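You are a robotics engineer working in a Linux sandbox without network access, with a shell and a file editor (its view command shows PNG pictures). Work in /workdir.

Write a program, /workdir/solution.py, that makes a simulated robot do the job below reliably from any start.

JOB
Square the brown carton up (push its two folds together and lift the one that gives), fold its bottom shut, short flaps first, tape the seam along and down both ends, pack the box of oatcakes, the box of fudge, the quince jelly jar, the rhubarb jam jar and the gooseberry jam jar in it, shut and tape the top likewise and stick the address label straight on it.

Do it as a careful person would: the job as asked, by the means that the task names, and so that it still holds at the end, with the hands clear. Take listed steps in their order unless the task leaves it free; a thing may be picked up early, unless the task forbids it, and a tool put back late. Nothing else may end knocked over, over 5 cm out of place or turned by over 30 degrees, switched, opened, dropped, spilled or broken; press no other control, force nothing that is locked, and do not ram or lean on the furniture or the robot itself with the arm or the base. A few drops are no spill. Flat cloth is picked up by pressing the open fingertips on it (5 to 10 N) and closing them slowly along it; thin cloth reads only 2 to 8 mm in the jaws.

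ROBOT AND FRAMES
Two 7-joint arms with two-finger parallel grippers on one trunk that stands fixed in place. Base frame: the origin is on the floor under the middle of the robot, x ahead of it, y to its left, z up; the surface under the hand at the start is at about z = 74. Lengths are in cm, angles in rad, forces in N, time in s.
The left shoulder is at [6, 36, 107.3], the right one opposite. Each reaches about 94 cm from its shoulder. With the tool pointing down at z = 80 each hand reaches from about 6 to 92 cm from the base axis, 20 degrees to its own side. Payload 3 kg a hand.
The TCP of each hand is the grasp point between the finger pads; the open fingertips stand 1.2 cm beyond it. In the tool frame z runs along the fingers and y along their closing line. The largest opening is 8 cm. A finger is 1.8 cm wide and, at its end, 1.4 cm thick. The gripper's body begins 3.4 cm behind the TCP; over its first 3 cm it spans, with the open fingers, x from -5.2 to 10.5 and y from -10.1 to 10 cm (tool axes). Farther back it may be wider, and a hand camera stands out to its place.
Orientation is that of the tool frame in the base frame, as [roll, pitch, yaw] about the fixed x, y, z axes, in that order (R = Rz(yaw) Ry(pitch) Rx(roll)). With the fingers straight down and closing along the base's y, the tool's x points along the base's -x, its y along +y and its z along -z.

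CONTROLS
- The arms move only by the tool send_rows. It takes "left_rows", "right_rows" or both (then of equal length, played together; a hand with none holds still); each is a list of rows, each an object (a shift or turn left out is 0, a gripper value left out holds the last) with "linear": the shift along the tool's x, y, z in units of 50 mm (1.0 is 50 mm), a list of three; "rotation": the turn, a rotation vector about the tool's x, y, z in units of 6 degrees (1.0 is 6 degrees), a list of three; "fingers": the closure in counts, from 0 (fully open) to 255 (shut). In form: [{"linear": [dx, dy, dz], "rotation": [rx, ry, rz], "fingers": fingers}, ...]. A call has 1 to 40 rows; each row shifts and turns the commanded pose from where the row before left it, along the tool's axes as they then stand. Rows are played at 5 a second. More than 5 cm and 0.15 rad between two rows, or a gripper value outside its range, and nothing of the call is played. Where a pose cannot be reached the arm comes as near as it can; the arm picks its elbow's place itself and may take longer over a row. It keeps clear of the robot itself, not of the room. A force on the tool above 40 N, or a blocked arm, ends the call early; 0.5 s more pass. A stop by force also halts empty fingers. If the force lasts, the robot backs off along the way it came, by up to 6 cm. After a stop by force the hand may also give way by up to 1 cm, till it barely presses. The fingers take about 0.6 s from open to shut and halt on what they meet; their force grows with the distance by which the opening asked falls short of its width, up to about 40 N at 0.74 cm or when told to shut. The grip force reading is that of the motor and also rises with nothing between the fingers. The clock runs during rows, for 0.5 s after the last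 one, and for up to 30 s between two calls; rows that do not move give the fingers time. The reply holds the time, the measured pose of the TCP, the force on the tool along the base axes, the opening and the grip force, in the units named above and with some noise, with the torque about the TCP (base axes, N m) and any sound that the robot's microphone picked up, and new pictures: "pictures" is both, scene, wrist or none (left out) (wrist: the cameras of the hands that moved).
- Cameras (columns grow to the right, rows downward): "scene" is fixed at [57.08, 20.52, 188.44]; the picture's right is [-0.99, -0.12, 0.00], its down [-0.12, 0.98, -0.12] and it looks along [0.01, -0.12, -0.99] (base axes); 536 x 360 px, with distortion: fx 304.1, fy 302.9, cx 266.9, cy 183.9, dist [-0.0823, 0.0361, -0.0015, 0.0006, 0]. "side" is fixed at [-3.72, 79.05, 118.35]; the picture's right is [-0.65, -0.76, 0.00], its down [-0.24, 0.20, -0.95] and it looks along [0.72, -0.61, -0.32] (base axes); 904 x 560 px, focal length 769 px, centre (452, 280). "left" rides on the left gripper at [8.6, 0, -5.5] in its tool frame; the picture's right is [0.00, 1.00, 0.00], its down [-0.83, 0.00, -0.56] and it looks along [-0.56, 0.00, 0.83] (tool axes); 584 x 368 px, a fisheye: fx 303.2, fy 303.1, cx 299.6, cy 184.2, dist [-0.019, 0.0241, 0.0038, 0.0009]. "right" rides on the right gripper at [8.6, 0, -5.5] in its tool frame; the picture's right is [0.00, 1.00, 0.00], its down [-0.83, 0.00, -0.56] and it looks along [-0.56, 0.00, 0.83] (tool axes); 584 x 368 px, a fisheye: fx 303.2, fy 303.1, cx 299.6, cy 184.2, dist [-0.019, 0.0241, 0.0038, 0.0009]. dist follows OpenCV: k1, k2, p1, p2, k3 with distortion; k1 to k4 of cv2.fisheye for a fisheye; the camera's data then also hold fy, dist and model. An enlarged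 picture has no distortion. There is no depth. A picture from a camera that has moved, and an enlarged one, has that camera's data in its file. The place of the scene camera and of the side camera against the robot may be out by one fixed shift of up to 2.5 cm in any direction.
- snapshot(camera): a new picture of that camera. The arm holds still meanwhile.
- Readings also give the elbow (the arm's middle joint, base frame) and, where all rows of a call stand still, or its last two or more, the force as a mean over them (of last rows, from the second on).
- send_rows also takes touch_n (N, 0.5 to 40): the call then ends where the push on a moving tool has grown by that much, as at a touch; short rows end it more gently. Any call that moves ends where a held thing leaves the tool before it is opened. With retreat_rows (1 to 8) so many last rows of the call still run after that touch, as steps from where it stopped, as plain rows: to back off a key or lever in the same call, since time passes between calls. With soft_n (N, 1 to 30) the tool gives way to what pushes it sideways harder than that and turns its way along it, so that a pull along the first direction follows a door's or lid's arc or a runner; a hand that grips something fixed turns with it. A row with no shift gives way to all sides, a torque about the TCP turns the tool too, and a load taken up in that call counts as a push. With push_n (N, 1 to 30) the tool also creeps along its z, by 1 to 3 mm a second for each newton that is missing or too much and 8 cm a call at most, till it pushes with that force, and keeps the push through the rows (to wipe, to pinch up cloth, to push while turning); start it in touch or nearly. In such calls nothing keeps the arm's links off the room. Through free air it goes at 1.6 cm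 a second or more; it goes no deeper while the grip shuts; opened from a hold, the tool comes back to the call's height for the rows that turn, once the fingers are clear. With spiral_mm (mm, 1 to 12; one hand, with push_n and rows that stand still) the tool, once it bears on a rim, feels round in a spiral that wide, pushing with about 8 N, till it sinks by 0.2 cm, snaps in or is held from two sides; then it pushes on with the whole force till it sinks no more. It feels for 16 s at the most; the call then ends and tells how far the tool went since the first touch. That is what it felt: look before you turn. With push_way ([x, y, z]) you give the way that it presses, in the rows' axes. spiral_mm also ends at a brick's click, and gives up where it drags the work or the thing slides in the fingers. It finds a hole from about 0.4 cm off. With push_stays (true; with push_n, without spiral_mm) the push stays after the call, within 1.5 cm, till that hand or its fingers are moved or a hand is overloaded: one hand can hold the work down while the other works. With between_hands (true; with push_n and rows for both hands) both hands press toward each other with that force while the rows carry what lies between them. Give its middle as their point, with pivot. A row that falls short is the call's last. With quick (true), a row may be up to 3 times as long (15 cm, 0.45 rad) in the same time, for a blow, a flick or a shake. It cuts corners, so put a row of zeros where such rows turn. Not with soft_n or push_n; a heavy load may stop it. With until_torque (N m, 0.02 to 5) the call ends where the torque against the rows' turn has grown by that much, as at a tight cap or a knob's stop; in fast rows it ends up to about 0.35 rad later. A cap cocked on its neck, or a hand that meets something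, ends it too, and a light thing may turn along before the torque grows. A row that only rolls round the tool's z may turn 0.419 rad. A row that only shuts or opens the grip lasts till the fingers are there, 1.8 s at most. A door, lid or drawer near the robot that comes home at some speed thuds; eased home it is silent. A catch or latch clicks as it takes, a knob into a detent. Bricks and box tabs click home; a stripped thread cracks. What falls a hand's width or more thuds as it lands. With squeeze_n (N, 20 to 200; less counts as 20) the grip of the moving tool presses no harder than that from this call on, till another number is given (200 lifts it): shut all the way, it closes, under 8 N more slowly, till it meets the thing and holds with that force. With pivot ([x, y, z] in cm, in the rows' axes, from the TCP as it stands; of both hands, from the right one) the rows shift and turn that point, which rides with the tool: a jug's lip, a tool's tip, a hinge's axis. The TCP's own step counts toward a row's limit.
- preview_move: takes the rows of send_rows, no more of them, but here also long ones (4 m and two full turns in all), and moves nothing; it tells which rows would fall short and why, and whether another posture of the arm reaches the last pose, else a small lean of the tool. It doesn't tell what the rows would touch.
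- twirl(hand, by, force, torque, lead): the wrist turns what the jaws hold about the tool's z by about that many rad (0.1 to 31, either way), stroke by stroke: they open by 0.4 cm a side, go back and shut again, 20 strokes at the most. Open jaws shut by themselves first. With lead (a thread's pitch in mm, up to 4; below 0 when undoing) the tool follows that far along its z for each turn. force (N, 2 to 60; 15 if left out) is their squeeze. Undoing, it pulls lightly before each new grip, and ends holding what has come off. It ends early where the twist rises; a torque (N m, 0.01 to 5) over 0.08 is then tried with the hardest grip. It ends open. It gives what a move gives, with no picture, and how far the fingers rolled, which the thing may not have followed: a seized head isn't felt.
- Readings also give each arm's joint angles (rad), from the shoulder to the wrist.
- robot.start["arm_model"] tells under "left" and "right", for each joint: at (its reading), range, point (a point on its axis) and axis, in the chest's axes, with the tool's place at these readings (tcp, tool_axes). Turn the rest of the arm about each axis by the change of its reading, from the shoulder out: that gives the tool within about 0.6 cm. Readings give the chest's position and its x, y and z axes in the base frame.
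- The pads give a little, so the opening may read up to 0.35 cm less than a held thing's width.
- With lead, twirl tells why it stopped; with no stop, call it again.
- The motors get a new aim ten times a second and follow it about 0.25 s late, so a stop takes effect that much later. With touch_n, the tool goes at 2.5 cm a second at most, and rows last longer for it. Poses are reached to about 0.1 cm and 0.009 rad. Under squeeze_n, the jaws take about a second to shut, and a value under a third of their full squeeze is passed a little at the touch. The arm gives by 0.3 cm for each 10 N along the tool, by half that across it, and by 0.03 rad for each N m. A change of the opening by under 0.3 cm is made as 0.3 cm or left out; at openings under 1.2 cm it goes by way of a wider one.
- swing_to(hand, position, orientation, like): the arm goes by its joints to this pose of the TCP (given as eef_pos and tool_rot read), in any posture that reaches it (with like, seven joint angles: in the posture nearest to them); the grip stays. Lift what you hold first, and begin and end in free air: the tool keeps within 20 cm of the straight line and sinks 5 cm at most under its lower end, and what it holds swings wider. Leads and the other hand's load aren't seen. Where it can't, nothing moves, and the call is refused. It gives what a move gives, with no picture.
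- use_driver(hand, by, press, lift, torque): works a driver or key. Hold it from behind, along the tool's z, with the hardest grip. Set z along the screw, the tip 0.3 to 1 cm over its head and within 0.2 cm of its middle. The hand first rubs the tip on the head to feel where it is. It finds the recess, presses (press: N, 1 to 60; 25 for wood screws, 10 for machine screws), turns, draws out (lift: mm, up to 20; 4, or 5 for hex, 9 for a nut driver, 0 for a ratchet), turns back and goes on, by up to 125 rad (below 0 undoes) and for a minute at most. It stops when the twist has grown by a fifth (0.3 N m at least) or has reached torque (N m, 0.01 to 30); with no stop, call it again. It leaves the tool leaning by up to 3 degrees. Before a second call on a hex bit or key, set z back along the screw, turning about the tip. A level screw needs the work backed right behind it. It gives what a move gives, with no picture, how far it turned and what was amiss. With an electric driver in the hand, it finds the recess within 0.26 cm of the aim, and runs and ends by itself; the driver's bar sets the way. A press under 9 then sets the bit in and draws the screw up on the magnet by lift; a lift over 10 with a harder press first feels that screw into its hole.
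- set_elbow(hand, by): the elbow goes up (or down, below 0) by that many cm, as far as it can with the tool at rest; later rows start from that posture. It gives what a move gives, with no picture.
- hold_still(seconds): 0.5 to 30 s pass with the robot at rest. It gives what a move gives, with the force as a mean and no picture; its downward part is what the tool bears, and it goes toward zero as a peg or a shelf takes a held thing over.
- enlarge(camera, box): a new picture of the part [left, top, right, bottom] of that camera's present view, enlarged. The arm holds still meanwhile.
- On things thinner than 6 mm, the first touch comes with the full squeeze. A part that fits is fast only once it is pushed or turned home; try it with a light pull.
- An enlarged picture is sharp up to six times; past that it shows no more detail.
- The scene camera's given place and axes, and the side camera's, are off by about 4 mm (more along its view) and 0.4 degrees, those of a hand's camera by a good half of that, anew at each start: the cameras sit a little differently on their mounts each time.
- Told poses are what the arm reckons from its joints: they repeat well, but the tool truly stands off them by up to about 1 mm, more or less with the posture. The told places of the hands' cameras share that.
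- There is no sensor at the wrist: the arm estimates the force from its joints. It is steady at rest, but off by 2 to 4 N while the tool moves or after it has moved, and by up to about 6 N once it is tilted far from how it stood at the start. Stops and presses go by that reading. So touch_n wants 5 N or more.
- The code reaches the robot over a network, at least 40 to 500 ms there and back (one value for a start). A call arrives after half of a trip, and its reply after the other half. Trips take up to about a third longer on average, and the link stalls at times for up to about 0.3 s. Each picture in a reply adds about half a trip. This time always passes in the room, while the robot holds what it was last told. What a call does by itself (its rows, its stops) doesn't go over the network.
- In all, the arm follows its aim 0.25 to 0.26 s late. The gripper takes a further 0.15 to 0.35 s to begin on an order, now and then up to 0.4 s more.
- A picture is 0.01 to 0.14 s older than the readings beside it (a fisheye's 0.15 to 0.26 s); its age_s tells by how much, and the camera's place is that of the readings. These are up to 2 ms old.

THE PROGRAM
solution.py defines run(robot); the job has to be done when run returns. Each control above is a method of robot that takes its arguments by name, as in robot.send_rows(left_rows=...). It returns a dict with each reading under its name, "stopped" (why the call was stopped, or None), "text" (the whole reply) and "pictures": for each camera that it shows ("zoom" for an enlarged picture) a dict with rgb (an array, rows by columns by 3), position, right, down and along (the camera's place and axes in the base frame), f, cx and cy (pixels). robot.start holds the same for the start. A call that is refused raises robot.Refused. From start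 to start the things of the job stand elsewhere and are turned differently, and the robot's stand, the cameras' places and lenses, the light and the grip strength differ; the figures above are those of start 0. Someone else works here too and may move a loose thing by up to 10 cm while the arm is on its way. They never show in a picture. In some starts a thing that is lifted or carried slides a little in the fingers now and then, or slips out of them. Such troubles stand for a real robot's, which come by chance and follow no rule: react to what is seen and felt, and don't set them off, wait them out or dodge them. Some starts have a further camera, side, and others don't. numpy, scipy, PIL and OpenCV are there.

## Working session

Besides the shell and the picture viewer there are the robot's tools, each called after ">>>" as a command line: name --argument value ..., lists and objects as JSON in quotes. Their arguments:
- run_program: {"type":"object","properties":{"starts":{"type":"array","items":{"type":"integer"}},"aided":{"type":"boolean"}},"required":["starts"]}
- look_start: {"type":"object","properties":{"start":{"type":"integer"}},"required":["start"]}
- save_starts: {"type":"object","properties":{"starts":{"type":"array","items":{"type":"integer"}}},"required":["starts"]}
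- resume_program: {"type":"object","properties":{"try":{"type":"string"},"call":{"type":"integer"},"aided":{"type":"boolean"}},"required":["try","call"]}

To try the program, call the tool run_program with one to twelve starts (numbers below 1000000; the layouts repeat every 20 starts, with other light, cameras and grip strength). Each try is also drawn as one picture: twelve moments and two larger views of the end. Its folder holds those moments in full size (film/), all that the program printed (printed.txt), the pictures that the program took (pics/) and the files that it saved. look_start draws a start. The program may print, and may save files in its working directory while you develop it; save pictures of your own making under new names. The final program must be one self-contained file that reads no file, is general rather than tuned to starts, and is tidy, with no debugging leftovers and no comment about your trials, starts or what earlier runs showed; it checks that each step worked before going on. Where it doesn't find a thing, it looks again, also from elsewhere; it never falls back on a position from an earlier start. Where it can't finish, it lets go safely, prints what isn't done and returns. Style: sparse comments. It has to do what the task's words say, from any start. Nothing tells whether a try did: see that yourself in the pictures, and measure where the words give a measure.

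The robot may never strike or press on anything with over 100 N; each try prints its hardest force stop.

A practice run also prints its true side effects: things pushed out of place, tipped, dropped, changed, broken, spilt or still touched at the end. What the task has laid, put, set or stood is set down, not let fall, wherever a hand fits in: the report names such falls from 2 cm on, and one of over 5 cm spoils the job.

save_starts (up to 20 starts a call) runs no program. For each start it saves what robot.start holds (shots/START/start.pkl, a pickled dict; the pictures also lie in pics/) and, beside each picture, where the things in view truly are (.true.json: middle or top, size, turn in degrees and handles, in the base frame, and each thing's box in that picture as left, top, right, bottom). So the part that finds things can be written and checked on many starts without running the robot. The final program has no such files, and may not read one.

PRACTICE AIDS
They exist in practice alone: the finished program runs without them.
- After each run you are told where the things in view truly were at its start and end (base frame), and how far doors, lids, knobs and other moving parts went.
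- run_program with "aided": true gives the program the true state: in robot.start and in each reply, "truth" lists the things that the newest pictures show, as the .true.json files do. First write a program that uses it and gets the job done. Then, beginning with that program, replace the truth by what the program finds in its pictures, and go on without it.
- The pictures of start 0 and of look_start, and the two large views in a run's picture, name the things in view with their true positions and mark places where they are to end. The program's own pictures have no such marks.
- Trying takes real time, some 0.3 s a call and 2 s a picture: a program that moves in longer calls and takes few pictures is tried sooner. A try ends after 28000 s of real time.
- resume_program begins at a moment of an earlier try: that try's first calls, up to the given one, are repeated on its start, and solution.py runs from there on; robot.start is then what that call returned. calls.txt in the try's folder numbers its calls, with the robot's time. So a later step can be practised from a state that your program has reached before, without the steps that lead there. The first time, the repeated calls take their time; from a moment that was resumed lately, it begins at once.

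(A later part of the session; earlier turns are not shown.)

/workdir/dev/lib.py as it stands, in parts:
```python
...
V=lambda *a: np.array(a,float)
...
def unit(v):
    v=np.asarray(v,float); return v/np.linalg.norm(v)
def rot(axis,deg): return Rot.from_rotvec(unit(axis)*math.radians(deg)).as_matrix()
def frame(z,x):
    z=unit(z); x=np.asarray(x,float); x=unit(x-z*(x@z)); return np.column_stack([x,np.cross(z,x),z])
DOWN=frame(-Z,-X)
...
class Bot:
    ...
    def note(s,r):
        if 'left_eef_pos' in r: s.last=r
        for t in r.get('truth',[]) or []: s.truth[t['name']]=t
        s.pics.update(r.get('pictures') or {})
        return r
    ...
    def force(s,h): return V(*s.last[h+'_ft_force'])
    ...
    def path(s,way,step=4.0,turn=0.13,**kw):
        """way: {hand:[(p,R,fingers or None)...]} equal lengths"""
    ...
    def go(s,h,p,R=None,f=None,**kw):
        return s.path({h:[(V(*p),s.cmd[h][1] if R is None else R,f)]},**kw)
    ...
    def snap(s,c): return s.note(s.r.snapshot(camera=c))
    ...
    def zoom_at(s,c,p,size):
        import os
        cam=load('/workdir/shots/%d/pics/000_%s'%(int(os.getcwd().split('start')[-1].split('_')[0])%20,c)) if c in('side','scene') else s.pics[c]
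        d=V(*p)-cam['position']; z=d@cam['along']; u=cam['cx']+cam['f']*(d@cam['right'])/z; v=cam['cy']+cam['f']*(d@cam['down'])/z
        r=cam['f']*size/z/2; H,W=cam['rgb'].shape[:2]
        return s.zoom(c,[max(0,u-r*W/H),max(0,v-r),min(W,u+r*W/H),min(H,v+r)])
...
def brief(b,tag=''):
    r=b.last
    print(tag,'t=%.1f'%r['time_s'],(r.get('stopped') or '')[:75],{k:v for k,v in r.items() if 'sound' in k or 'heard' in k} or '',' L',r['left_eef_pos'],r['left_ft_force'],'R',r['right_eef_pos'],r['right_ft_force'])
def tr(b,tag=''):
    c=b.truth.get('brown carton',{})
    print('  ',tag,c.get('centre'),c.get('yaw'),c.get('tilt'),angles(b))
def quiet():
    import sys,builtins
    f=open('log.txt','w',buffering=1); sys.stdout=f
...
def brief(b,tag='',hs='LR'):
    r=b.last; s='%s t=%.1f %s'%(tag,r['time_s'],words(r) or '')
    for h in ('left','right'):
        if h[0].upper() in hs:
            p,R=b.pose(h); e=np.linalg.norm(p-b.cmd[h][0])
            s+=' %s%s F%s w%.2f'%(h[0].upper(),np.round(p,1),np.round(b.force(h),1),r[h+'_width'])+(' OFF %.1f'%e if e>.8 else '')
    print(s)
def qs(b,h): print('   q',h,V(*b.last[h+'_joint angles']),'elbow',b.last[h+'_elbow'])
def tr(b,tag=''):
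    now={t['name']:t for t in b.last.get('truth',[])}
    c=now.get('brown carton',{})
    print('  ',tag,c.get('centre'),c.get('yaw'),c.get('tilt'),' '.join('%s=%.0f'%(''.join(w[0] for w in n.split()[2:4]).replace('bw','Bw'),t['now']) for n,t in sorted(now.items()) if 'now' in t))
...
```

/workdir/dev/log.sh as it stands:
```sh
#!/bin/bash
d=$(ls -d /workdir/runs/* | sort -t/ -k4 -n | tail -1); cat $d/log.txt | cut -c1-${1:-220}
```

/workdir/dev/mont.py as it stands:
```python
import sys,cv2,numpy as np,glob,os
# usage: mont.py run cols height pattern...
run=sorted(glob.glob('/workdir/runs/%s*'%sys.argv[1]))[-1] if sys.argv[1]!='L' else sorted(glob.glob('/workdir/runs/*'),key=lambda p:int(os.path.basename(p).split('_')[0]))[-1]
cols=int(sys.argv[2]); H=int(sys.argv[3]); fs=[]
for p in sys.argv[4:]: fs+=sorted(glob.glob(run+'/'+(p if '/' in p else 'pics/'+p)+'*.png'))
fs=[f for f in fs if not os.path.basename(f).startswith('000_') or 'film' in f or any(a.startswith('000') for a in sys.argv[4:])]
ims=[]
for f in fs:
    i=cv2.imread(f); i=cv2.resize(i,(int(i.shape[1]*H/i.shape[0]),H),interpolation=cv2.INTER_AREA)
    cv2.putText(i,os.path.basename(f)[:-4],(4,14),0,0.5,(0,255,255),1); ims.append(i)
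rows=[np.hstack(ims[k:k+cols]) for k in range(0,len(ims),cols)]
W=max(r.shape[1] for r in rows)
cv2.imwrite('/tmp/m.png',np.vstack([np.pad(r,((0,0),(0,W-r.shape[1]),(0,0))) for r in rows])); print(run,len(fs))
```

View /tmp/m.png

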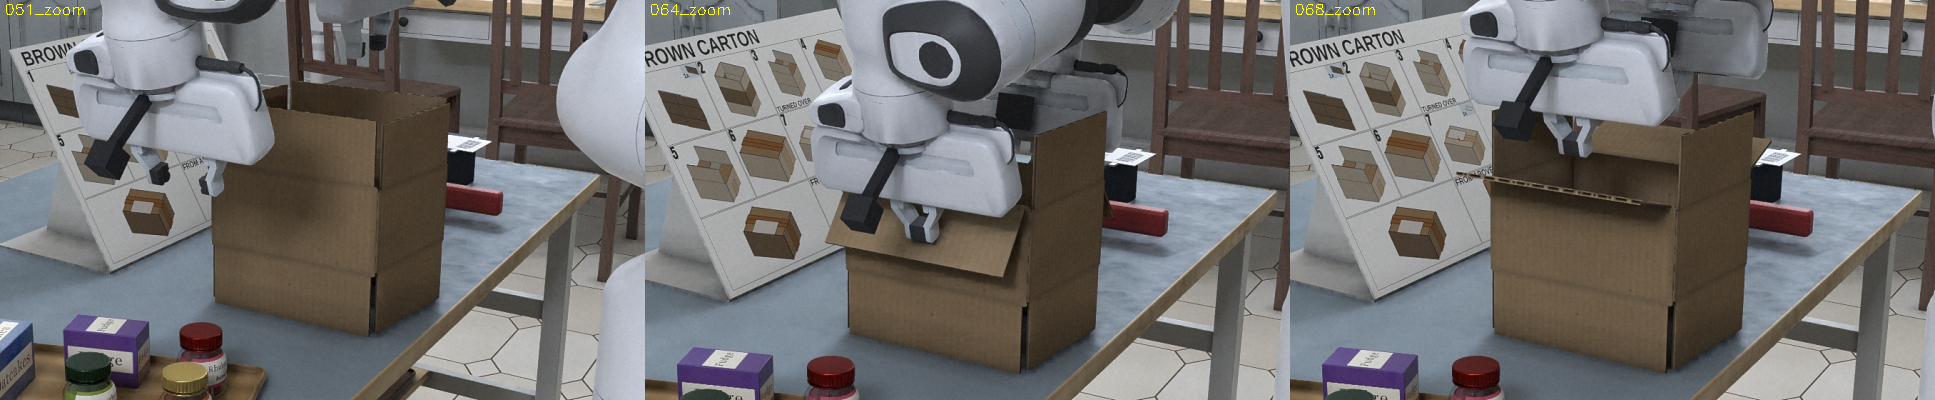

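```bash
cd /workdir
tail -3 runs/016*/calls.txt; cat > solution.py <<'E'
import sys,os
sys.path.insert(0,'/workdir/dev')
from lib import *
def tip(H,d,th,r,R,side=1,half=(0.9,1.4)):
    t=math.radians(th); u=Z*math.cos(t)+d*math.sin(t); n=(-d*math.cos(t)+Z*math.sin(t))*side
    if side>0 and R[:,2]@n>0:
        m=R[:,0]*np.sign(R[:,0]@n)
        return H+u*7+n*.35+m*half[0]+R[:,2]*(7-r-1.2),R,255
    m=R.T@n; sup=abs(m[0])*half[0]+abs(m[1])*half[1]
    return H+u*r+n*(sup+(0.35 if side>0 else 0))-R[:,2]*1.2,R,255
def run(robot):
    quiet()
    b=Bot(robot)
    H={'left':V(50,8.9,90.8),'right':V(50,-4.9,90.8)}; d={'left':-Y,'right':Y}
    def RR(h,t): return rot(np.cross(Z,d[h]),-t)@frame(-Z,-d[h])
    def both(f,**kw): b.path({h:f(h) for h in H},**kw)
    both(lambda h:[(H[h]-d[h]*6+Z*8,RR(h,15),255),(H[h]-d[h]*11+Z*5,RR(h,35),255),(H[h]-d[h]*10+Z*1,RR(h,35),255)]); brief(b)
    def sweep(ths,side,r=5.2):
        both(lambda h:[tip(H[h],d[h],th,r,RR(h,np.interp(th,[-30,30],[35,20])),side) for th in ths],step=1.0); brief(b,ths[-1]); tr(b)
    sweep([-75,-60],1); sweep([-45,-30],1); sweep([-15,0],1)
    sweep([-20,-40,-55],1)
    sweep([-40,-20,0,20,45],1); sweep([20,0,-20],1)
    sweep([0,20,40,60,75,90],1); sweep([70,50,30,10],1)
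    sweep([30,50,70,90],1); b.note(robot.hold_still(seconds=8)); brief(b); sweep([70,50,30,10],1)
    sweep([30,50,70,90,105,118],1); sweep([100,80,60,40,20],1)
    b.zoom_at('side',V(50,2,88),40)
E
```

```text
49 87.3 s send_rows
50 92.8 s hold_still
51 92.9 s enlarge
```

>>> resume_program --try "runs/016_start10" --call 50 --aided true

```text
start 10: the program ran to its end; ended at 136 s after 15 calls; force stops 0; side effects: parcel front bottom is still touched; parcel back bottom is still touched; picture: runs/017_start10/film.png
truly, at the start (base frame, cm): brown carton middle [50.5, -1.3, 74.2], turned -94.0 degrees; box of oatcakes middle [65.4, 41.2, 77.4], turned -73.0 degrees; brown carton inside top [46.3, -1.0, 81.3], turned -94.0 degrees; box of fudge middle [59.1, 31.9, 77.1], turned -73.0 degrees; quince jelly jar middle [46.0, 37.8, 77.5], turned -73.0 degrees; rhubarb jam jar middle [49.7, 29.5, 77.5], turned -73.0 degrees; gooseberry jam jar middle [54.6, 40.5, 77.5], turned -73.0 degrees; address label middle [55.2, -48.4, 81.5], turned -92.0 degrees; preserves tray middle [56.4, 36.4, 74.5], turned -73.0 degrees; brown carton left bottom flap middle [42.7, 2.3, 74.8], turned to 0.0 degrees (shut 90.0, open 0.0); brown carton front bottom flap middle [42.1, -0.7, 74.2], turned to 0.0 degrees (shut 90.0, open 0.0); brown carton back bottom flap middle [41.1, -14.6, 75.1], turned to 0.0 degrees (shut 90.0, open 0.0); brown carton left wall middle [50.7, 1.7, 74.8], turned to 2.0 degrees (shut 90.0, open 0.0); brown carton back wall middle [49.5, -15.2, 75.1], turned to 178.0 degrees (shut 90.0, open 0.0); brown carton right bottom flap middle [41.3, -17.7, 74.4], turned to -0.0 degrees (shut 90.0, open 0.0); brown carton left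 top flap middle [58.6, 1.1, 74.8], turned to 0.0 degrees (shut 90.0, open 0.0)
truly, at the end (base frame, cm): brown carton middle [58.6, 3.3, 85.8], turned 175.0 degrees; box of oatcakes middle [65.4, 41.2, 77.4], turned -73.0 degrees; brown carton inside top [58.2, -2.8, 91.5], turned 175.0 degrees; box of fudge middle [59.1, 31.9, 77.1], turned -73.0 degrees; quince jelly jar middle [46.0, 37.8, 77.5], turned -73.0 degrees; rhubarb jam jar middle [49.7, 29.5, 77.5], turned -73.0 degrees; gooseberry jam jar middle [54.6, 40.5, 77.5], turned -73.0 degrees; address label middle [55.2, -48.4, 81.5], turned -92.0 degrees; brown carton back bottom flap middle [45.5, -2.0, 95.3], turned to -36.3 degrees (shut 90.0, open 0.0); brown carton right bottom flap middle [42.3, 3.5, 94.5], turned to 1.4 degrees (shut 90.0, open 0.0); brown carton front bottom flap middle [58.9, 5.5, 93.9], turned to -6.8 degrees (shut 90.0, open 0.0); brown carton back wall middle [45.4, -1.6, 87.4], turned to 156.1 degrees (shut 90.0, open 0.0); brown carton left bottom flap middle [62.3, 1.5, 94.3], turned to -1.4 degrees (shut 90.0, open 0.0); brown carton right wall middle [41.9, 1.8, 86.7], turned to 23.9 degrees (shut 90.0, open 0.0); brown carton left wall middle [62.0, -0.1, 86.4], turned to 23.9 degrees (shut 90.0, open 0.0); brown carton back top flap middle [45.1, -3.4, 79.2], turned to 0.1 degrees (shut 90.0, open 0.0)
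truly, parts that move: brown carton left bottom flap turns from 90 (shut) to 0 (open) degrees: 0 at the start, -3.7 to 0 on the way, -1.4 at the end; brown carton front bottom flap turns from 90 (shut) to 0 (open) degrees: 0 at the start, -141.8 to 4.4 on the way, -6.8 at the end; brown carton back bottom flap turns from 90 (shut) to 0 (open) degrees: 0 at the start, -141.2 to 0 on the way, -36.3 at the end; brown carton left wall turns from 90 (shut) to 0 (open) degrees: 2 at the start, 2 to 84.1 on the way, 23.9 at the end; brown carton back wall turns from 90 (shut) to 0 (open) degrees: 178 at the start, 95.9 to 178 on the way, 156.1 at the end; brown carton right bottom flap turns from 90 (shut) to 0 (open) degrees: -0 at the start, -0 to 2.9 on the way, 1.4 at the end; brown carton left top flap turns from 90 (shut) to 0 (open) degrees: 0 at the start, 0 to 0 on the way, 0 at the end; brown carton right wall turns from 90 (shut) to 0 (open) degrees: 81.4 at the start, 2 to 84.1 on the way, 23.9 at the end
```

```bash
cd /workdir; dev/log.sh 260
```

```text
 t=94.6  L[50.  18.9 91.8] F[0.2 0.8 1.1] w0.00 R[ 50.  -14.9  91.7] F[-2.1 -0.7  0.1] w0.00
-60 t=96.2  L[50.  15.6 93. ] F[ 0.8  1.5 -0.5] w0.00 R[ 49.9 -11.5  92.9] F[-1.5 -0.9 -2.4] w0.00
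    [50.9, 9.1, 85.9] 180.0 90 bb=-59 bt=0 Bw=98 fb=-59 ft=1 lb=0 rb=-0 rw=82
-30 t=97.5  L[50.  13.2 95.7] F[-0.4  2.6 -0.8] w0.00 R[50.  -9.2 95.6] F[-0.9 -2.8 -2.4] w0.00
    [51.0, 8.3, 86.5] -180.0 87 bb=-36 bt=0 Bw=100 fb=-34 lb=0 lw=80 rb=-0 rw=80
0 t=98.9  L[50.  10.6 97.1] F[ 0.3  4.1 -0.9] w0.00 R[49.9 -6.7 97.1] F[-1.2 -4.7 -1.8] w0.00
    [54.0, 7.3, 88.4] -175.0 83 bb=-30 bt=0 Bw=126 fb=-17 lb=0 lw=54 rb=-0 rw=54
-55 t=101.0  L[50.  15.2 93.6] F[0.2 0.5 0.5] w0.00 R[ 49.9 -11.2  93.6] F[ 0.5 -0.6  1.2] w0.00
    [53.0, 6.7, 85.9] 180.0 88 bb=-51 bt=0 Bw=116 fb=-45 lb=0 lw=64 rb=-0 rw=64
45 t=104.9  L[50.1  6.2 96.2] F[ 0.3  2.6 -0.3] w0.00 R[49.9 -2.2 96.1] F[-2.4 -3.4 -1.7] w0.00
    [55.3, 2.0, 85.8] -173.0 69 bb=-31 bt=0 Bw=168 fb=4 lb=-2 lw=12 rb=-0 rw=12
-20 t=107.2  L[50.  12.5 96.3] F[0.1 1.2 0.1] w0.00 R[50.  -8.5 96.4] F[-0.5 -1.2  0.1] w0.00
    [57.8, 5.2, 85.7] 169.0 79 bb=-52 bt=0 Bw=133 fb=-19 lb=-1 lw=47 rb=-0 rw=47
90 t=112.4  L[50.5  5.1 92.8] F[-2.  32.6  7.8] w0.00 OFF 1.1 R[50.4 -1.  92.7] F[  1.1 -30.5   4.6] w0.00 OFF 1.0
    [60.0, 1.1, 85.2] 180.0 70 bb=-47 bt=0 Bw=178 fb=0 lb=-1 lw=2 rb=0 rw=2
10 t=115.1  L[50.   9.6 97.3] F[-0.8  1.2  0.4] w0.00 R[49.9 -5.6 97.2] F[-2.2 -0.9 -1.3] w0.00
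    [57.2, 5.0, 87.2] 173.0 80 bb=-45 bt=0 Bw=147 fb=-13 lb=-1 lw=33 rb=0 rw=33
90 t=117.9  L[50.5  5.2 92.8] F[-0.6 32.2  7.1] w0.00 OFF 1.2 R[50.4 -0.9 92.8] F[ -0.8 -27.1   5.5] w0.00 OFF 0.9
    [60.1, 1.2, 85.2] 180.0 70 bb=-46 bt=0 Bw=178 fb=-1 lb=-1 lw=2 rb=0 rw=2
 t=126.5  L[50.5  5.1 92.8] F[-0.5 31.7  6.8] w0.00 OFF 1.2 R[50.4 -0.9 92.8] F[ -0.3 -26.9   5. ] w0.00 OFF 0.9
10 t=129.2  L[50.   9.6 97.3] F[ 0.3  1.4 -0.5] w0.00 R[50.  -5.6 97.2] F[-1.1 -0.6 -0.2] w0.00
    [57.8, 5.1, 86.7] 176.0 80 bb=-45 bt=0 Bw=150 fb=-12 lb=-1 lw=30 rb=0 rw=30
118 t=132.8  L[50.5  5.1 90.5] F[ 0.3 27.4  3.3] w0.00 OFF 1.0 R[50.3 -1.  90.3] F[ -0.6 -26.6  -1.7] w0.00 OFF 0.8
    [60.0, -3.2, 83.0] 180.0 47 bb=-22 bt=0 Bw=178 fb=4 lb=-4 lw=2 rb=3 rw=2
20 t=135.7  L[50.1  8.6 97.2] F[-1.   1.1 -0.8] w0.00 R[50.  -4.6 97.1] F[-1.2 -1.2 -0.3] w0.00
    [58.6, 3.3, 85.8] 175.0 77 bb=-36 bt=0 Bw=156 fb=-7 lb=-1 lw=24 rb=1 rw=24
```

```bash
cd /workdir
cat > solution.py <<'E'
import sys,os
sys.path.insert(0,'/workdir/dev')
from lib import *
def edge(H,d,th,pre,R,half=1.4):
    t=math.radians(th); u=Z*math.cos(t)+d*math.sin(t); n=-d*math.cos(t)+Z*math.sin(t)
    if th<=90: return H+u*(7-pre)+n*.35+d*.17+Z*1.2,R,255
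    return H+u*(7-half)+n*.35+d*half+Z*1.2,R,255
def run(robot):
    quiet()
    b=Bot(robot)
    RL=frame(-Z,Y)
    b.path({'left':[(V(52,27,106),RL,255),(V(40,4.3,103),RL,255)],'right':[(V(49,-15,108),DOWN,0),(V(45,-25,108),DOWN,0)]})
    for name,sg in (('right',1),('left',-1)):
        b.snap('scene'); t=b.truth['brown carton %s bottom flap'%name]; print(t)
        a=unit(V(*t['axis'])*V(1,1,0)); a*=np.sign(a[1]); d=np.cross(a,Z)*sg
        H=V(*t['pivot'])+a*2.0
        b.path({'left':[edge(H,d,0,-2,RL)]}); f0=b.force('left')
        for pre in (-.1,.1,.3):
            b.path({'left':[edge(H,d,0,pre,RL)]},step=.4); brief(b,pre,'L')
        for ths in ([4,8],[14,20],[28,36,45],[55,65],[78,90],[100,110,118]):
            b.path({'left':[edge(H,d,th,np.interp(th,[20,60],[.35,0.1]),RL) for th in ths]},step=.6); brief(b,ths[-1],'L'); tr(b)
        b.zoom_at('side',V(50,2,88),40)
        b.path({'left':[edge(H,d,th,0,RL) for th in (100,85,70,55,40)]},step=1); brief(b,'back','L'); tr(b)
        b.go('left',b.cmd['left'][0]*V(1,1,0)+Z*102); tr(b)
    b.zoom_at('side',V(50,2,88),40)
E
```

```text
(no output)
```

>>> resume_program --try "runs/015_start10" --call 38 --aided true

```text
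start 10: the program ran to its end; ended at 104 s after 30 calls; force stops 0; side effects: none; picture: runs/018_start10/film.png
truly, at the start (base frame, cm): brown carton middle [50.5, -1.3, 74.2], turned -94.0 degrees; box of oatcakes middle [65.4, 41.2, 77.4], turned -73.0 degrees; brown carton inside top [46.3, -1.0, 81.3], turned -94.0 degrees; box of fudge middle [59.1, 31.9, 77.1], turned -73.0 degrees; quince jelly jar middle [46.0, 37.8, 77.5], turned -73.0 degrees; rhubarb jam jar middle [49.7, 29.5, 77.5], turned -73.0 degrees; gooseberry jam jar middle [54.6, 40.5, 77.5], turned -73.0 degrees; address label middle [55.2, -48.4, 81.5], turned -92.0 degrees; preserves tray middle [56.4, 36.4, 74.5], turned -73.0 degrees; brown carton left bottom flap middle [42.7, 2.3, 74.8], turned to 0.0 degrees (shut 90.0, open 0.0); brown carton front bottom flap middle [42.1, -0.7, 74.2], turned to 0.0 degrees (shut 90.0, open 0.0); brown carton back bottom flap middle [41.1, -14.6, 75.1], turned to 0.0 degrees (shut 90.0, open 0.0); brown carton left wall middle [50.7, 1.7, 74.8], turned to 2.0 degrees (shut 90.0, open 0.0); brown carton back wall middle [49.5, -15.2, 75.1], turned to 178.0 degrees (shut 90.0, open 0.0); brown carton right bottom flap middle [41.3, -17.7, 74.4], turned to -0.0 degrees (shut 90.0, open 0.0); brown carton left top flap middle [58.6, 1.1, 74.8], turned to 0.0 degrees (shut 90.0, open 0.0)
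truly, at the end (base frame, cm): brown carton middle [50.8, 8.3, 85.9], turned 177.0 degrees; box of oatcakes middle [65.4, 41.2, 77.4], turned -73.0 degrees; brown carton inside top [50.4, 1.1, 90.1], turned 177.0 degrees; box of fudge middle [59.1, 31.9, 77.1], turned -73.0 degrees; quince jelly jar middle [46.0, 37.8, 77.5], turned -73.0 degrees; rhubarb jam jar middle [49.7, 29.5, 77.5], turned -73.0 degrees; gooseberry jam jar middle [54.6, 40.5, 77.5], turned -73.0 degrees; address label middle [55.2, -48.4, 81.5], turned -92.0 degrees; brown carton left bottom flap middle [57.2, 0.8, 92.3], turned to 57.1 degrees (shut 90.0, open 0.0); brown carton front bottom flap middle [50.8, 8.3, 94.3], turned to 0.1 degrees (shut 90.0, open 0.0); brown carton back bottom flap middle [49.3, -6.1, 94.3], turned to -1.5 degrees (shut 90.0, open 0.0); brown carton right bottom flap middle [42.8, 1.4, 92.3], turned to 56.7 degrees (shut 90.0, open 0.0); brown carton left wall middle [60.2, 0.5, 85.9], turned to 87.1 degrees (shut 90.0, open 0.0); brown carton back wall middle [49.3, -6.0, 85.9], turned to 92.9 degrees (shut 90.0, open 0.0); brown carton right wall middle [39.9, 1.7, 85.9], turned to 87.1 degrees (shut 90.0, open 0.0); brown carton left top flap middle [60.2, 0.5, 77.9], turned to 0.0 degrees (shut 90.0, open 0.0)
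truly, parts that move: brown carton left bottom flap turns from 90 (shut) to 0 (open) degrees: 0 at the start, 0 to 111.9 on the way, 57.1 at the end; brown carton front bottom flap turns from 90 (shut) to 0 (open) degrees: 0 at the start, -0.4 to 0.8 on the way, 0.1 at the end; brown carton back bottom flap turns from 90 (shut) to 0 (open) degrees: 0 at the start, -4.9 to 0 on the way, -1.5 at the end; brown carton left wall turns from 90 (shut) to 0 (open) degrees: 2 at the start, 2 to 87.3 on the way, 87.1 at the end; brown carton back wall turns from 90 (shut) to 0 (open) degrees: 178 at the start, 92.7 to 178 on the way, 92.9 at the end; brown carton right bottom flap turns from 90 (shut) to 0 (open) degrees: -0 at the start, -0 to 110.5 on the way, 56.7 at the end; brown carton left top flap turns from 90 (shut) to 0 (open) degrees: 0 at the start, 0 to 0 on the way, 0 at the end; brown carton right wall turns from 90 (shut) to 0 (open) degrees: 81.4 at the start, 81.4 to 87.3 on the way, 87.1 at the end
```

```bash
cd /workdir; dev/log.sh 260; rm /tmp/m.png; python3 dev/mont.py L 2 400 '05[2-9]*zoom' '0[6-9]*zoom'
```

```text
{'name': 'brown carton right bottom flap', 'centre': [39.9, 2.0, 93.9], 'handles': [[40.3, 4.2, 96.6]], 'moves': 'turns', 'axis': [0.15, 0.99, 0.0], 'pivot': [39.9, 2.0, 90.3], 'now': -0.0, 'shut_open': [90.0, 0.0]}
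-0.1 t=72.6  L[40.   4.1 98.6] F[-0.1  0.4  2.6] w0.00
0.1 t=73.3  L[40.1  4.1 98.6] F[-0.8  1.   8.8] w0.00
0.3 t=74.1  L[40.1  4.  98.6] F[-0.8  0.4 13.9] w0.00
8 t=75.0  L[40.9  3.8 98.5] F[-3.2  0.9 12.3] w0.00
    [51.1, 9.0, 85.9] -180.0 90 bb=-0 Bw=99 fb=0 lb=0 lw=81 rb=8 rt=-0 rw=81
20 t=76.4  L[42.4  3.6 98.2] F[-1.5  0.  11.1] w0.00
    [51.1, 9.0, 85.9] -180.0 90 bb=-0 Bw=99 fb=0 lb=0 lw=81 rb=20 rt=-0 rw=81
45 t=78.1  L[44.9  3.3 96.7] F[-2.4  0.5  6.9] w0.00
    [51.1, 9.0, 85.9] -180.0 90 bb=-5 Bw=99 fb=0 lb=0 lw=81 rb=44 rt=-0 rw=81
65 t=79.7  L[46.4  3.1 94.8] F[-0.6  1.3  5.7] w0.00
    [51.1, 8.5, 85.9] 178.0 90 bb=-4 Bw=95 fb=0 lb=0 lw=85 rb=64 rt=-0 rw=85
90 t=81.5  L[47.1  3.  91.9] F[0.8 0.7 3.8] w0.00
    [50.9, 8.2, 85.9] 176.0 90 bb=-2 Bw=93 fb=0 ft=0 lb=0 lw=87 rb=89 rw=87
118 t=83.2  L[46.8  3.  89.7] F[ 2.3 -0.4 15. ] w0.00
    [50.8, 8.2, 85.9] 177.0 90 bb=-2 Bw=93 fb=0 ft=1 lw=87 rb=110 rt=-0 rw=87
back t=85.9  L[44.5  3.4 97. ] F[ 0.5  0.3 -0.9] w0.00
    [50.8, 8.2, 85.9] 177.0 90 bb=-2 Bw=93 fb=1 lb=0 lw=87 rb=57 rt=-0 rw=87
    [50.8, 8.2, 85.9] 177.0 90 bb=-2 Bw=93 fb=1 lb=0 lw=87 rb=57 rt=-0 rw=87
{'name': 'brown carton left bottom flap', 'centre': [60.1, 0.5, 93.9], 'handles': [[59.9, -1.7, 96.6]], 'moves': 'turns', 'axis': [-0.11, -0.99, 0.0], 'pivot': [60.1, 0.5, 90.3], 'now': 0.0, 'shut_open': [90.0, 0.0]}
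-0.1 t=90.1  L[60.4  2.5 98.6] F[-0.6  0.2  3.6] w0.00
0.1 t=90.8  L[60.5  2.5 98.6] F[-0.8 -0.3  7.8] w0.00
0.3 t=91.6  L[60.5  2.5 98.6] F[-0.5 -0.3 12.2] w0.00
8 t=92.5  L[59.6  2.6 98.6] F[ 2.1  0.7 10.1] w0.00
    [50.8, 8.2, 85.9] 177.0 90 bb=-2 Bw=93 fb=1 ft=1 lb=7 lt=0 lw=87 rb=57
20 t=93.9  L[58.2  2.7 98.3] F[ 0.6  0.8 10.3] w0.00
    [50.8, 8.3, 85.9] 177.0 90 bb=-2 Bw=93 fb=1 lb=19 lt=0 lw=87 rb=57 rw=87
45 t=95.7  L[55.5  3.  96.7] F[ 0.2 -0.5  6.2] w0.00
    [50.8, 8.2, 85.9] 177.0 90 bb=-2 Bw=93 fb=1 lb=44 lt=0 lw=87 rb=57 rw=87
65 t=97.2  L[54.   3.2 94.8] F[0.1 0.5 4.2] w0.00
    [50.8, 8.3, 85.9] 177.0 90 bb=-2 Bw=93 fb=0 lb=64 lt=0 lw=87 rb=57 rw=87
90 t=99.0  L[53.3  3.4 91.9] F[-0.8 -0.4  4.1] w0.00
    [50.7, 8.4, 85.9] 177.0 90 bb=-2 Bw=93 fb=-0 ft=1 lb=89 lw=87 rb=57 rw=87
118 t=100.7  L[53.8  3.2 89.5] F[-5.6  1.5 12.9] w0.00
    [50.8, 8.2, 85.9] 177.0 90 bb=-2 Bw=93 fb=-0 ft=1 lb=112 lt=0 lw=87 rb=70
back t=103.4  L[55.9  3.  97. ] F[-1.5  0.4 -0.1] w0.00
    [50.8, 8.3, 85.9] 177.0 90 bb=-2 Bw=93 fb=0 lb=57 lt=0 lw=87 rb=57 rw=87
    [50.8, 8.3, 85.9] 177.0 90 bb=-2 Bw=93 fb=0 lb=57 lt=0 lw=87 rb=57 rw=87
/workdir/runs/018_start10 4
```

View /tmp/m.png

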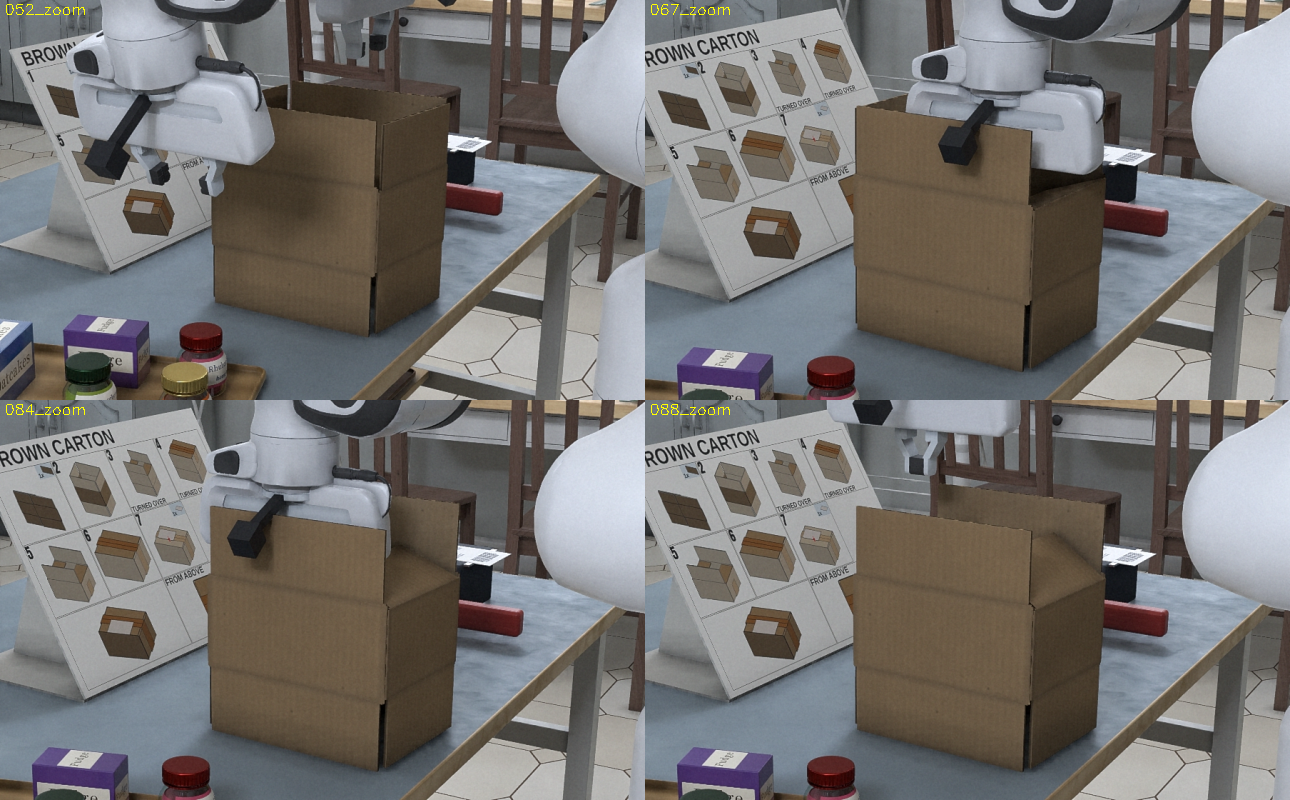

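```bash
cd /workdir
tail -2 runs/018*/calls.txt; cat > solution.py <<'E'
import sys,os
sys.path.insert(0,'/workdir/dev')
from lib import *
def edge(H,d,th,pre,R,half=1.4,f=255):
    t=math.radians(th); u=Z*math.cos(t)+d*math.sin(t); n=-d*math.cos(t)+Z*math.sin(t)
    if th<=90: return H+u*(7-pre)+n*.35+d*.17+Z*1.2,R,f
    return H+u*(7-half)+n*.35+d*half+Z*1.2,R,f
def run(robot):
    quiet()
    b=Bot(robot)
    t=b.truth['brown carton back bottom flap']; print(t)
    a=unit(V(*t['axis'])*V(1,1,0)); a*=np.sign(a[0]); d=np.cross(Z,a); H=V(*t['pivot'])
    RR=frame(-Z,-d)
    b.path({'left':[(V(52,27,106),b.cmd['left'][1],255)],'right':[edge(H,d,0,-5,RR,f=120)]})
    b.path({'right':[edge(H,d,0,-1,RR,f=120)]})
    for ths in ([0],[5],[10],[15],[20],[28],[36],[45],[55,65],[78,90]):
        b.path({'right':[edge(H,d,th,np.interp(th,[20,60],[.45,0.1]),RR,f=120) for th in ths]},step=.6); brief(b,ths[-1],'R'); tr(b)
        if b.last['stopped']: break
    b.zoom_at('side',V(50,2,88),40)
E
```

```text
67 104.4 s send_rows
68 104.5 s enlarge
```

>>> resume_program --try "runs/018_start10" --call 67 --aided true

```text
start 10: the program ran to its end; ended at 116 s after 12 calls; force stops 1, the hardest at 50 N; side effects: parcel back bottom is still touched; picture: runs/019_start10/film.png
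truly, at the start (base frame, cm): brown carton middle [50.5, -1.3, 74.2], turned -94.0 degrees; box of oatcakes middle [65.4, 41.2, 77.4], turned -73.0 degrees; brown carton inside top [46.3, -1.0, 81.3], turned -94.0 degrees; box of fudge middle [59.1, 31.9, 77.1], turned -73.0 degrees; quince jelly jar middle [46.0, 37.8, 77.5], turned -73.0 degrees; rhubarb jam jar middle [49.7, 29.5, 77.5], turned -73.0 degrees; gooseberry jam jar middle [54.6, 40.5, 77.5], turned -73.0 degrees; address label middle [55.2, -48.4, 81.5], turned -92.0 degrees; preserves tray middle [56.4, 36.4, 74.5], turned -73.0 degrees; brown carton left bottom flap middle [42.7, 2.3, 74.8], turned to 0.0 degrees (shut 90.0, open 0.0); brown carton front bottom flap middle [42.1, -0.7, 74.2], turned to 0.0 degrees (shut 90.0, open 0.0); brown carton back bottom flap middle [41.1, -14.6, 75.1], turned to 0.0 degrees (shut 90.0, open 0.0); brown carton left wall middle [50.7, 1.7, 74.8], turned to 2.0 degrees (shut 90.0, open 0.0); brown carton back wall middle [49.5, -15.2, 75.1], turned to 178.0 degrees (shut 90.0, open 0.0); brown carton right bottom flap middle [41.3, -17.7, 74.4], turned to -0.0 degrees (shut 90.0, open 0.0); brown carton left top flap middle [58.6, 1.1, 74.8], turned to 0.0 degrees (shut 90.0, open 0.0)
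truly, at the end (base frame, cm): brown carton middle [51.2, 13.3, 85.9], turned 177.0 degrees; box of oatcakes middle [65.4, 41.2, 77.4], turned -73.0 degrees; brown carton inside top [50.8, 6.1, 90.1], turned 177.0 degrees; box of fudge middle [59.1, 31.9, 77.1], turned -73.0 degrees; quince jelly jar middle [46.0, 37.8, 77.5], turned -73.0 degrees; rhubarb jam jar middle [49.7, 29.5, 77.5], turned -73.0 degrees; gooseberry jam jar middle [54.6, 40.5, 77.5], turned -73.0 degrees; address label middle [55.2, -48.4, 81.5], turned -92.0 degrees; brown carton back bottom flap middle [50.1, -1.0, 94.2], turned to 0.3 degrees (shut 90.0, open 0.0); brown carton right bottom flap middle [43.4, 6.4, 92.2], turned to 56.7 degrees (shut 90.0, open 0.0); brown carton left bottom flap middle [57.8, 5.8, 92.2], turned to 57.0 degrees (shut 90.0, open 0.0); brown carton back wall middle [50.1, -1.1, 85.8], turned to 91.4 degrees (shut 90.0, open 0.0); brown carton front bottom flap middle [51.2, 13.3, 94.3], turned to 0.1 degrees (shut 90.0, open 0.0); brown carton right wall middle [40.5, 6.7, 85.9], turned to 88.6 degrees (shut 90.0, open 0.0); brown carton left wall middle [60.8, 5.5, 85.9], turned to 88.6 degrees (shut 90.0, open 0.0); brown carton back top flap middle [50.1, -1.6, 77.5], turned to -8.5 degrees (shut 90.0, open 0.0)
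truly, parts that move: brown carton left bottom flap turns from 90 (shut) to 0 (open) degrees: 0 at the start, 0 to 111.9 on the way, 57 at the end; brown carton front bottom flap turns from 90 (shut) to 0 (open) degrees: 0 at the start, -0.4 to 0.8 on the way, 0.1 at the end; brown carton back bottom flap turns from 90 (shut) to 0 (open) degrees: 0 at the start, -4.9 to 5.2 on the way, 0.3 at the end; brown carton left wall turns from 90 (shut) to 0 (open) degrees: 2 at the start, 2 to 89.9 on the way, 88.6 at the end; brown carton back wall turns from 90 (shut) to 0 (open) degrees: 178 at the start, 90.1 to 178 on the way, 91.4 at the end; brown carton right bottom flap turns from 90 (shut) to 0 (open) degrees: -0 at the start, -0 to 110.5 on the way, 56.7 at the end; brown carton left top flap turns from 90 (shut) to 0 (open) degrees: 0 at the start, 0 to 0 on the way, 0 at the end; brown carton right wall turns from 90 (shut) to 0 (open) degrees: 81.4 at the start, 81.4 to 89.9 on the way, 88.6 at the end
```

```bash
cd /workdir; dev/log.sh 260
```

```text
{'name': 'brown carton back bottom flap', 'centre': [49.3, -6.1, 94.3], 'handles': [[46.1, -6.0, 97.0]], 'moves': 'turns', 'axis': [-1.0, 0.06, 0.0], 'pivot': [49.3, -6.0, 90.7], 'now': -1.5, 'shut_open': [90.0, 0.0]}
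0 t=109.2  R[49.3 -6.1 99. ] F[-4.5 -1.6 15.1] w4.20
    [50.8, 8.2, 85.9] 177.0 90 bb=-1 bt=1 Bw=93 fb=0 lb=57 lw=87 rb=57 rw=87
5 t=110.0  R[49.4 -5.6 99. ] F[-4.2 -4.2 11.8] w4.20
    [50.8, 8.5, 85.9] 177.0 90 bb=1 bt=-1 Bw=93 fb=0 lb=57 lw=87 rb=57 rw=87
10 t=110.8  R[49.5 -5.2 99. ] F[-1.8 -3.6 12.2] w4.20
    [50.8, 8.9, 85.9] 177.0 90 bb=2 bt=-3 Bw=92 fb=0 lb=57 lw=88 rb=57 rw=88
15 t=111.5  R[49.6 -4.6 99. ] F[-0.8 -5.  13.1] w4.20
    [50.8, 9.3, 85.8] 176.0 90 bb=3 bt=-7 Bw=92 fb=0 lb=57 lw=88 rb=57 rw=88
20 t=112.3  R[49.6 -4.1 98.9] F[ 0.  -6.5 14.7] w4.20
    [50.6, 9.7, 85.9] 176.0 90 bb=4 bt=-9 Bw=91 fb=0 lb=57 lw=89 rb=57 rw=89
28 t=113.2  R[49.7 -3.2 98.8] F[-0.2 -7.2 17.6] w4.20 OFF 1.0
    [50.6, 10.5, 85.8] 176.0 90 bb=5 bt=-13 Bw=90 fb=0 lb=57 lw=90 rb=57 rw=90
36 t=114.2  R[49.8 -2.2 98.6] F[ 0.2 -6.3 22.4] w4.20 OFF 1.1
    [50.7, 11.4, 85.5] 176.0 90 bb=5 bt=-21 Bw=90 fb=0 lb=57 lw=90 rb=57 rw=90
45 t=115.2  R[49.9 -1.5 98.6] F[ -4.2 -12.2  30.4] w4.20 OFF 1.7
    [50.7, 12.1, 85.5] 176.0 90 bb=5 bt=-20 Bw=90 fb=0 lb=57 lw=90 rb=57 rw=90
65 t=116.2 ['stopped in row 3 (right hand): the force on the tool passed its limit at 50 N (the readings are from after the stop); the commanded pose is now the measured one'] R[50.1 -1.  99. ] F[ 0.8 -1.   8.1] w4.18
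    [51.2, 13.2, 85.9] 177.0 90 bb=0 bt=-8 Bw=91 fb=0 lb=57 lw=89 rb=57 rw=89
```

```bash
cd /workdir
cat > solution.py <<'E'
import sys,os
sys.path.insert(0,'/workdir/dev')
from lib import *
def face(H,d,th,r,R,f,off=0,half=(0.9,1.4)):
    t=math.radians(th); u=Z*math.cos(t)+d*math.sin(t); n=-d*math.cos(t)+Z*math.sin(t)
    m=R.T@n; sup=abs(m[0])*half[0]+abs(m[1])*half[1]
    return H+u*r+n*(sup+0.35)-R[:,2]*1.2+off,R,f
def run(robot):
    quiet()
    b=Bot(robot)
    t=b.truth['brown carton back bottom flap']; t2=b.truth['brown carton front bottom flap']
    a=unit(V(*t['axis'])*V(1,1,0)); a*=np.sign(a[0]); d=np.cross(Z,a); H=V(*t['pivot']); H2=V(*t2['pivot'])
    M=(H+H2)/2; print(M,H,H2)
    RL=frame(-Z,d); RR=rot(a,30)@frame(-Z,-d)
    b.path({'left':[(M+d*2.4+Z*9,RL,0)],'right':[(H+a*5-d*5+Z*12,RR,200)]})
    b.path({'left':[(M+d*2.4+Z*6,RL,0),(M+d*2.4+Z*1.1,RL,0)]},step=1); brief(b,'held'); tr(b)
    for ths in ([-20,-5],[10,20],[35,50],[60,70]):
        b.path({'right':[face(H+a*5,d,th,np.interp(th,[0,30],[5.4,4.9]),RR,200) for th in ths]},step=1); brief(b,ths[-1]); tr(b)
    b.zoom_at('side',V(50,2,90),36)
    b.path({'left':[(M+d*2.6+Z*10,RL,0)]},step=2); brief(b,'left up'); tr(b)
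    for ths in ([80,88],[91],[94]):
        b.path({'right':[face(H+a*5,d,th,4.9,RR,200) for th in ths]},step=1); brief(b,ths[-1]); tr(b)
    RH=rot(d,-35)@frame(-Z,-a)
    b.path({'left':[(M+d*10-a*8+Z*13,frame(-Z,d-a),140),(M+d*7-a*9+Z*11,RH,140)]}); brief(b); qs(b,'left')
    H2=H2+a*((M-H2)@a)
    for ths in ([-3],[10,20],[35,50],[65,80],[88],[91],[94]):
        b.path({'left':[face(H2-a*7,-d,th,np.interp(th,[0,30],[5.2,4.7]),RH,140,-d*2.5,(.9,.7)) for th in ths]},step=1); brief(b,ths[-1]); tr(b)
    b.zoom_at('side',V(50,2,90),36)
    b.path({'right':[(b.cmd['right'][0]+Z*6-d*3,RR,0),(V(50,-25,105),DOWN,0)]}); brief(b); tr(b)
    b.zoom_at('side',V(50,2,90),36); print(b.truth['red tape gun'] if 'red tape gun' in b.truth else None)
E
```

```text
(no output)
```

>>> resume_program --try "runs/018_start10" --call 67 --aided true

```text
start 10: the program ran to its end; ended at 134 s after 22 calls; force stops 1, the hardest at 49 N; side effects: parcel back bottom is still touched; parcel right bottom is still touched; parcel front bottom is still touched; picture: runs/020_start10/film.png
truly, at the start (base frame, cm): brown carton middle [50.5, -1.3, 74.2], turned -94.0 degrees; box of oatcakes middle [65.4, 41.2, 77.4], turned -73.0 degrees; brown carton inside top [46.3, -1.0, 81.3], turned -94.0 degrees; box of fudge middle [59.1, 31.9, 77.1], turned -73.0 degrees; quince jelly jar middle [46.0, 37.8, 77.5], turned -73.0 degrees; rhubarb jam jar middle [49.7, 29.5, 77.5], turned -73.0 degrees; gooseberry jam jar middle [54.6, 40.5, 77.5], turned -73.0 degrees; address label middle [55.2, -48.4, 81.5], turned -92.0 degrees; preserves tray middle [56.4, 36.4, 74.5], turned -73.0 degrees; brown carton left bottom flap middle [42.7, 2.3, 74.8], turned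 to 0.0 degrees (shut 90.0, open 0.0); brown carton front bottom flap middle [42.1, -0.7, 74.2], turned to 0.0 degrees (shut 90.0, open 0.0); brown carton back bottom flap middle [41.1, -14.6, 75.1], turned to 0.0 degrees (shut 90.0, open 0.0); brown carton left wall middle [50.7, 1.7, 74.8], turned to 2.0 degrees (shut 90.0, open 0.0); brown carton back wall middle [49.5, -15.2, 75.1], turned to 178.0 degrees (shut 90.0, open 0.0); brown carton right bottom flap middle [41.3, -17.7, 74.4], turned to -0.0 degrees (shut 90.0, open 0.0); brown carton left top flap middle [58.6, 1.1, 74.8], turned to 0.0 degrees (shut 90.0, open 0.0)
truly, at the end (base frame, cm): brown carton middle [44.7, 14.7, 85.9], turned -154.0 degrees; box of oatcakes middle [65.4, 41.2, 77.4], turned -73.0 degrees; brown carton inside top [47.8, 8.2, 90.1], turned -154.0 degrees; box of fudge middle [59.1, 31.9, 77.1], turned -73.0 degrees; quince jelly jar middle [46.0, 37.8, 77.5], turned -73.0 degrees; rhubarb jam jar middle [49.7, 29.5, 77.5], turned -73.0 degrees; gooseberry jam jar middle [54.6, 40.5, 77.5], turned -73.0 degrees; address label middle [55.2, -48.4, 81.5], turned -92.0 degrees; brown carton right bottom flap middle [41.7, 5.0, 90.7], turned to 84.0 degrees (shut 90.0, open 0.0); brown carton right wall middle [38.4, 3.6, 85.9], turned to 87.2 degrees (shut 90.0, open 0.0); brown carton back bottom flap middle [50.5, 1.4, 94.3], turned to -2.3 degrees (shut 90.0, open 0.0); brown carton back wall middle [50.4, 1.5, 85.9], turned to 92.8 degrees (shut 90.0, open 0.0); brown carton front bottom flap middle [44.5, 15.1, 94.3], turned to -6.8 degrees (shut 90.0, open 0.0); brown carton left bottom flap middle [54.0, 11.4, 92.3], turned to 56.9 degrees (shut 90.0, open 0.0); brown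 carton right top flap middle [38.4, 3.6, 77.9], turned to -0.0 degrees (shut 90.0, open 0.0); brown carton back top flap middle [50.3, 1.7, 77.5], turned to 2.9 degrees (shut 90.0, open 0.0)
truly, parts that move: brown carton left bottom flap turns from 90 (shut) to 0 (open) degrees: 0 at the start, 0 to 89.2 on the way, 56.9 at the end; brown carton front bottom flap turns from 90 (shut) to 0 (open) degrees: 0 at the start, -6.8 to 1.1 on the way, -6.8 at the end; brown carton back bottom flap turns from 90 (shut) to 0 (open) degrees: 0 at the start, -2.7 to 9.1 on the way, -2.3 at the end; brown carton left wall turns from 90 (shut) to 0 (open) degrees: 2 at the start, 2 to 87.3 on the way, 87.3 at the end; brown carton back wall turns from 90 (shut) to 0 (open) degrees: 178 at the start, 92.7 to 178 on the way, 92.8 at the end; brown carton right bottom flap turns from 90 (shut) to 0 (open) degrees: -0 at the start, -0 to 89.5 on the way, 84 at the end; brown carton left top flap turns from 90 (shut) to 0 (open) degrees: 0 at the start, 0 to 0 on the way, 0 at the end; brown carton right wall turns from 90 (shut) to 0 (open) degrees: 87.1 at the start, 86.6 to 87.3 on the way, 87.2 at the end
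```

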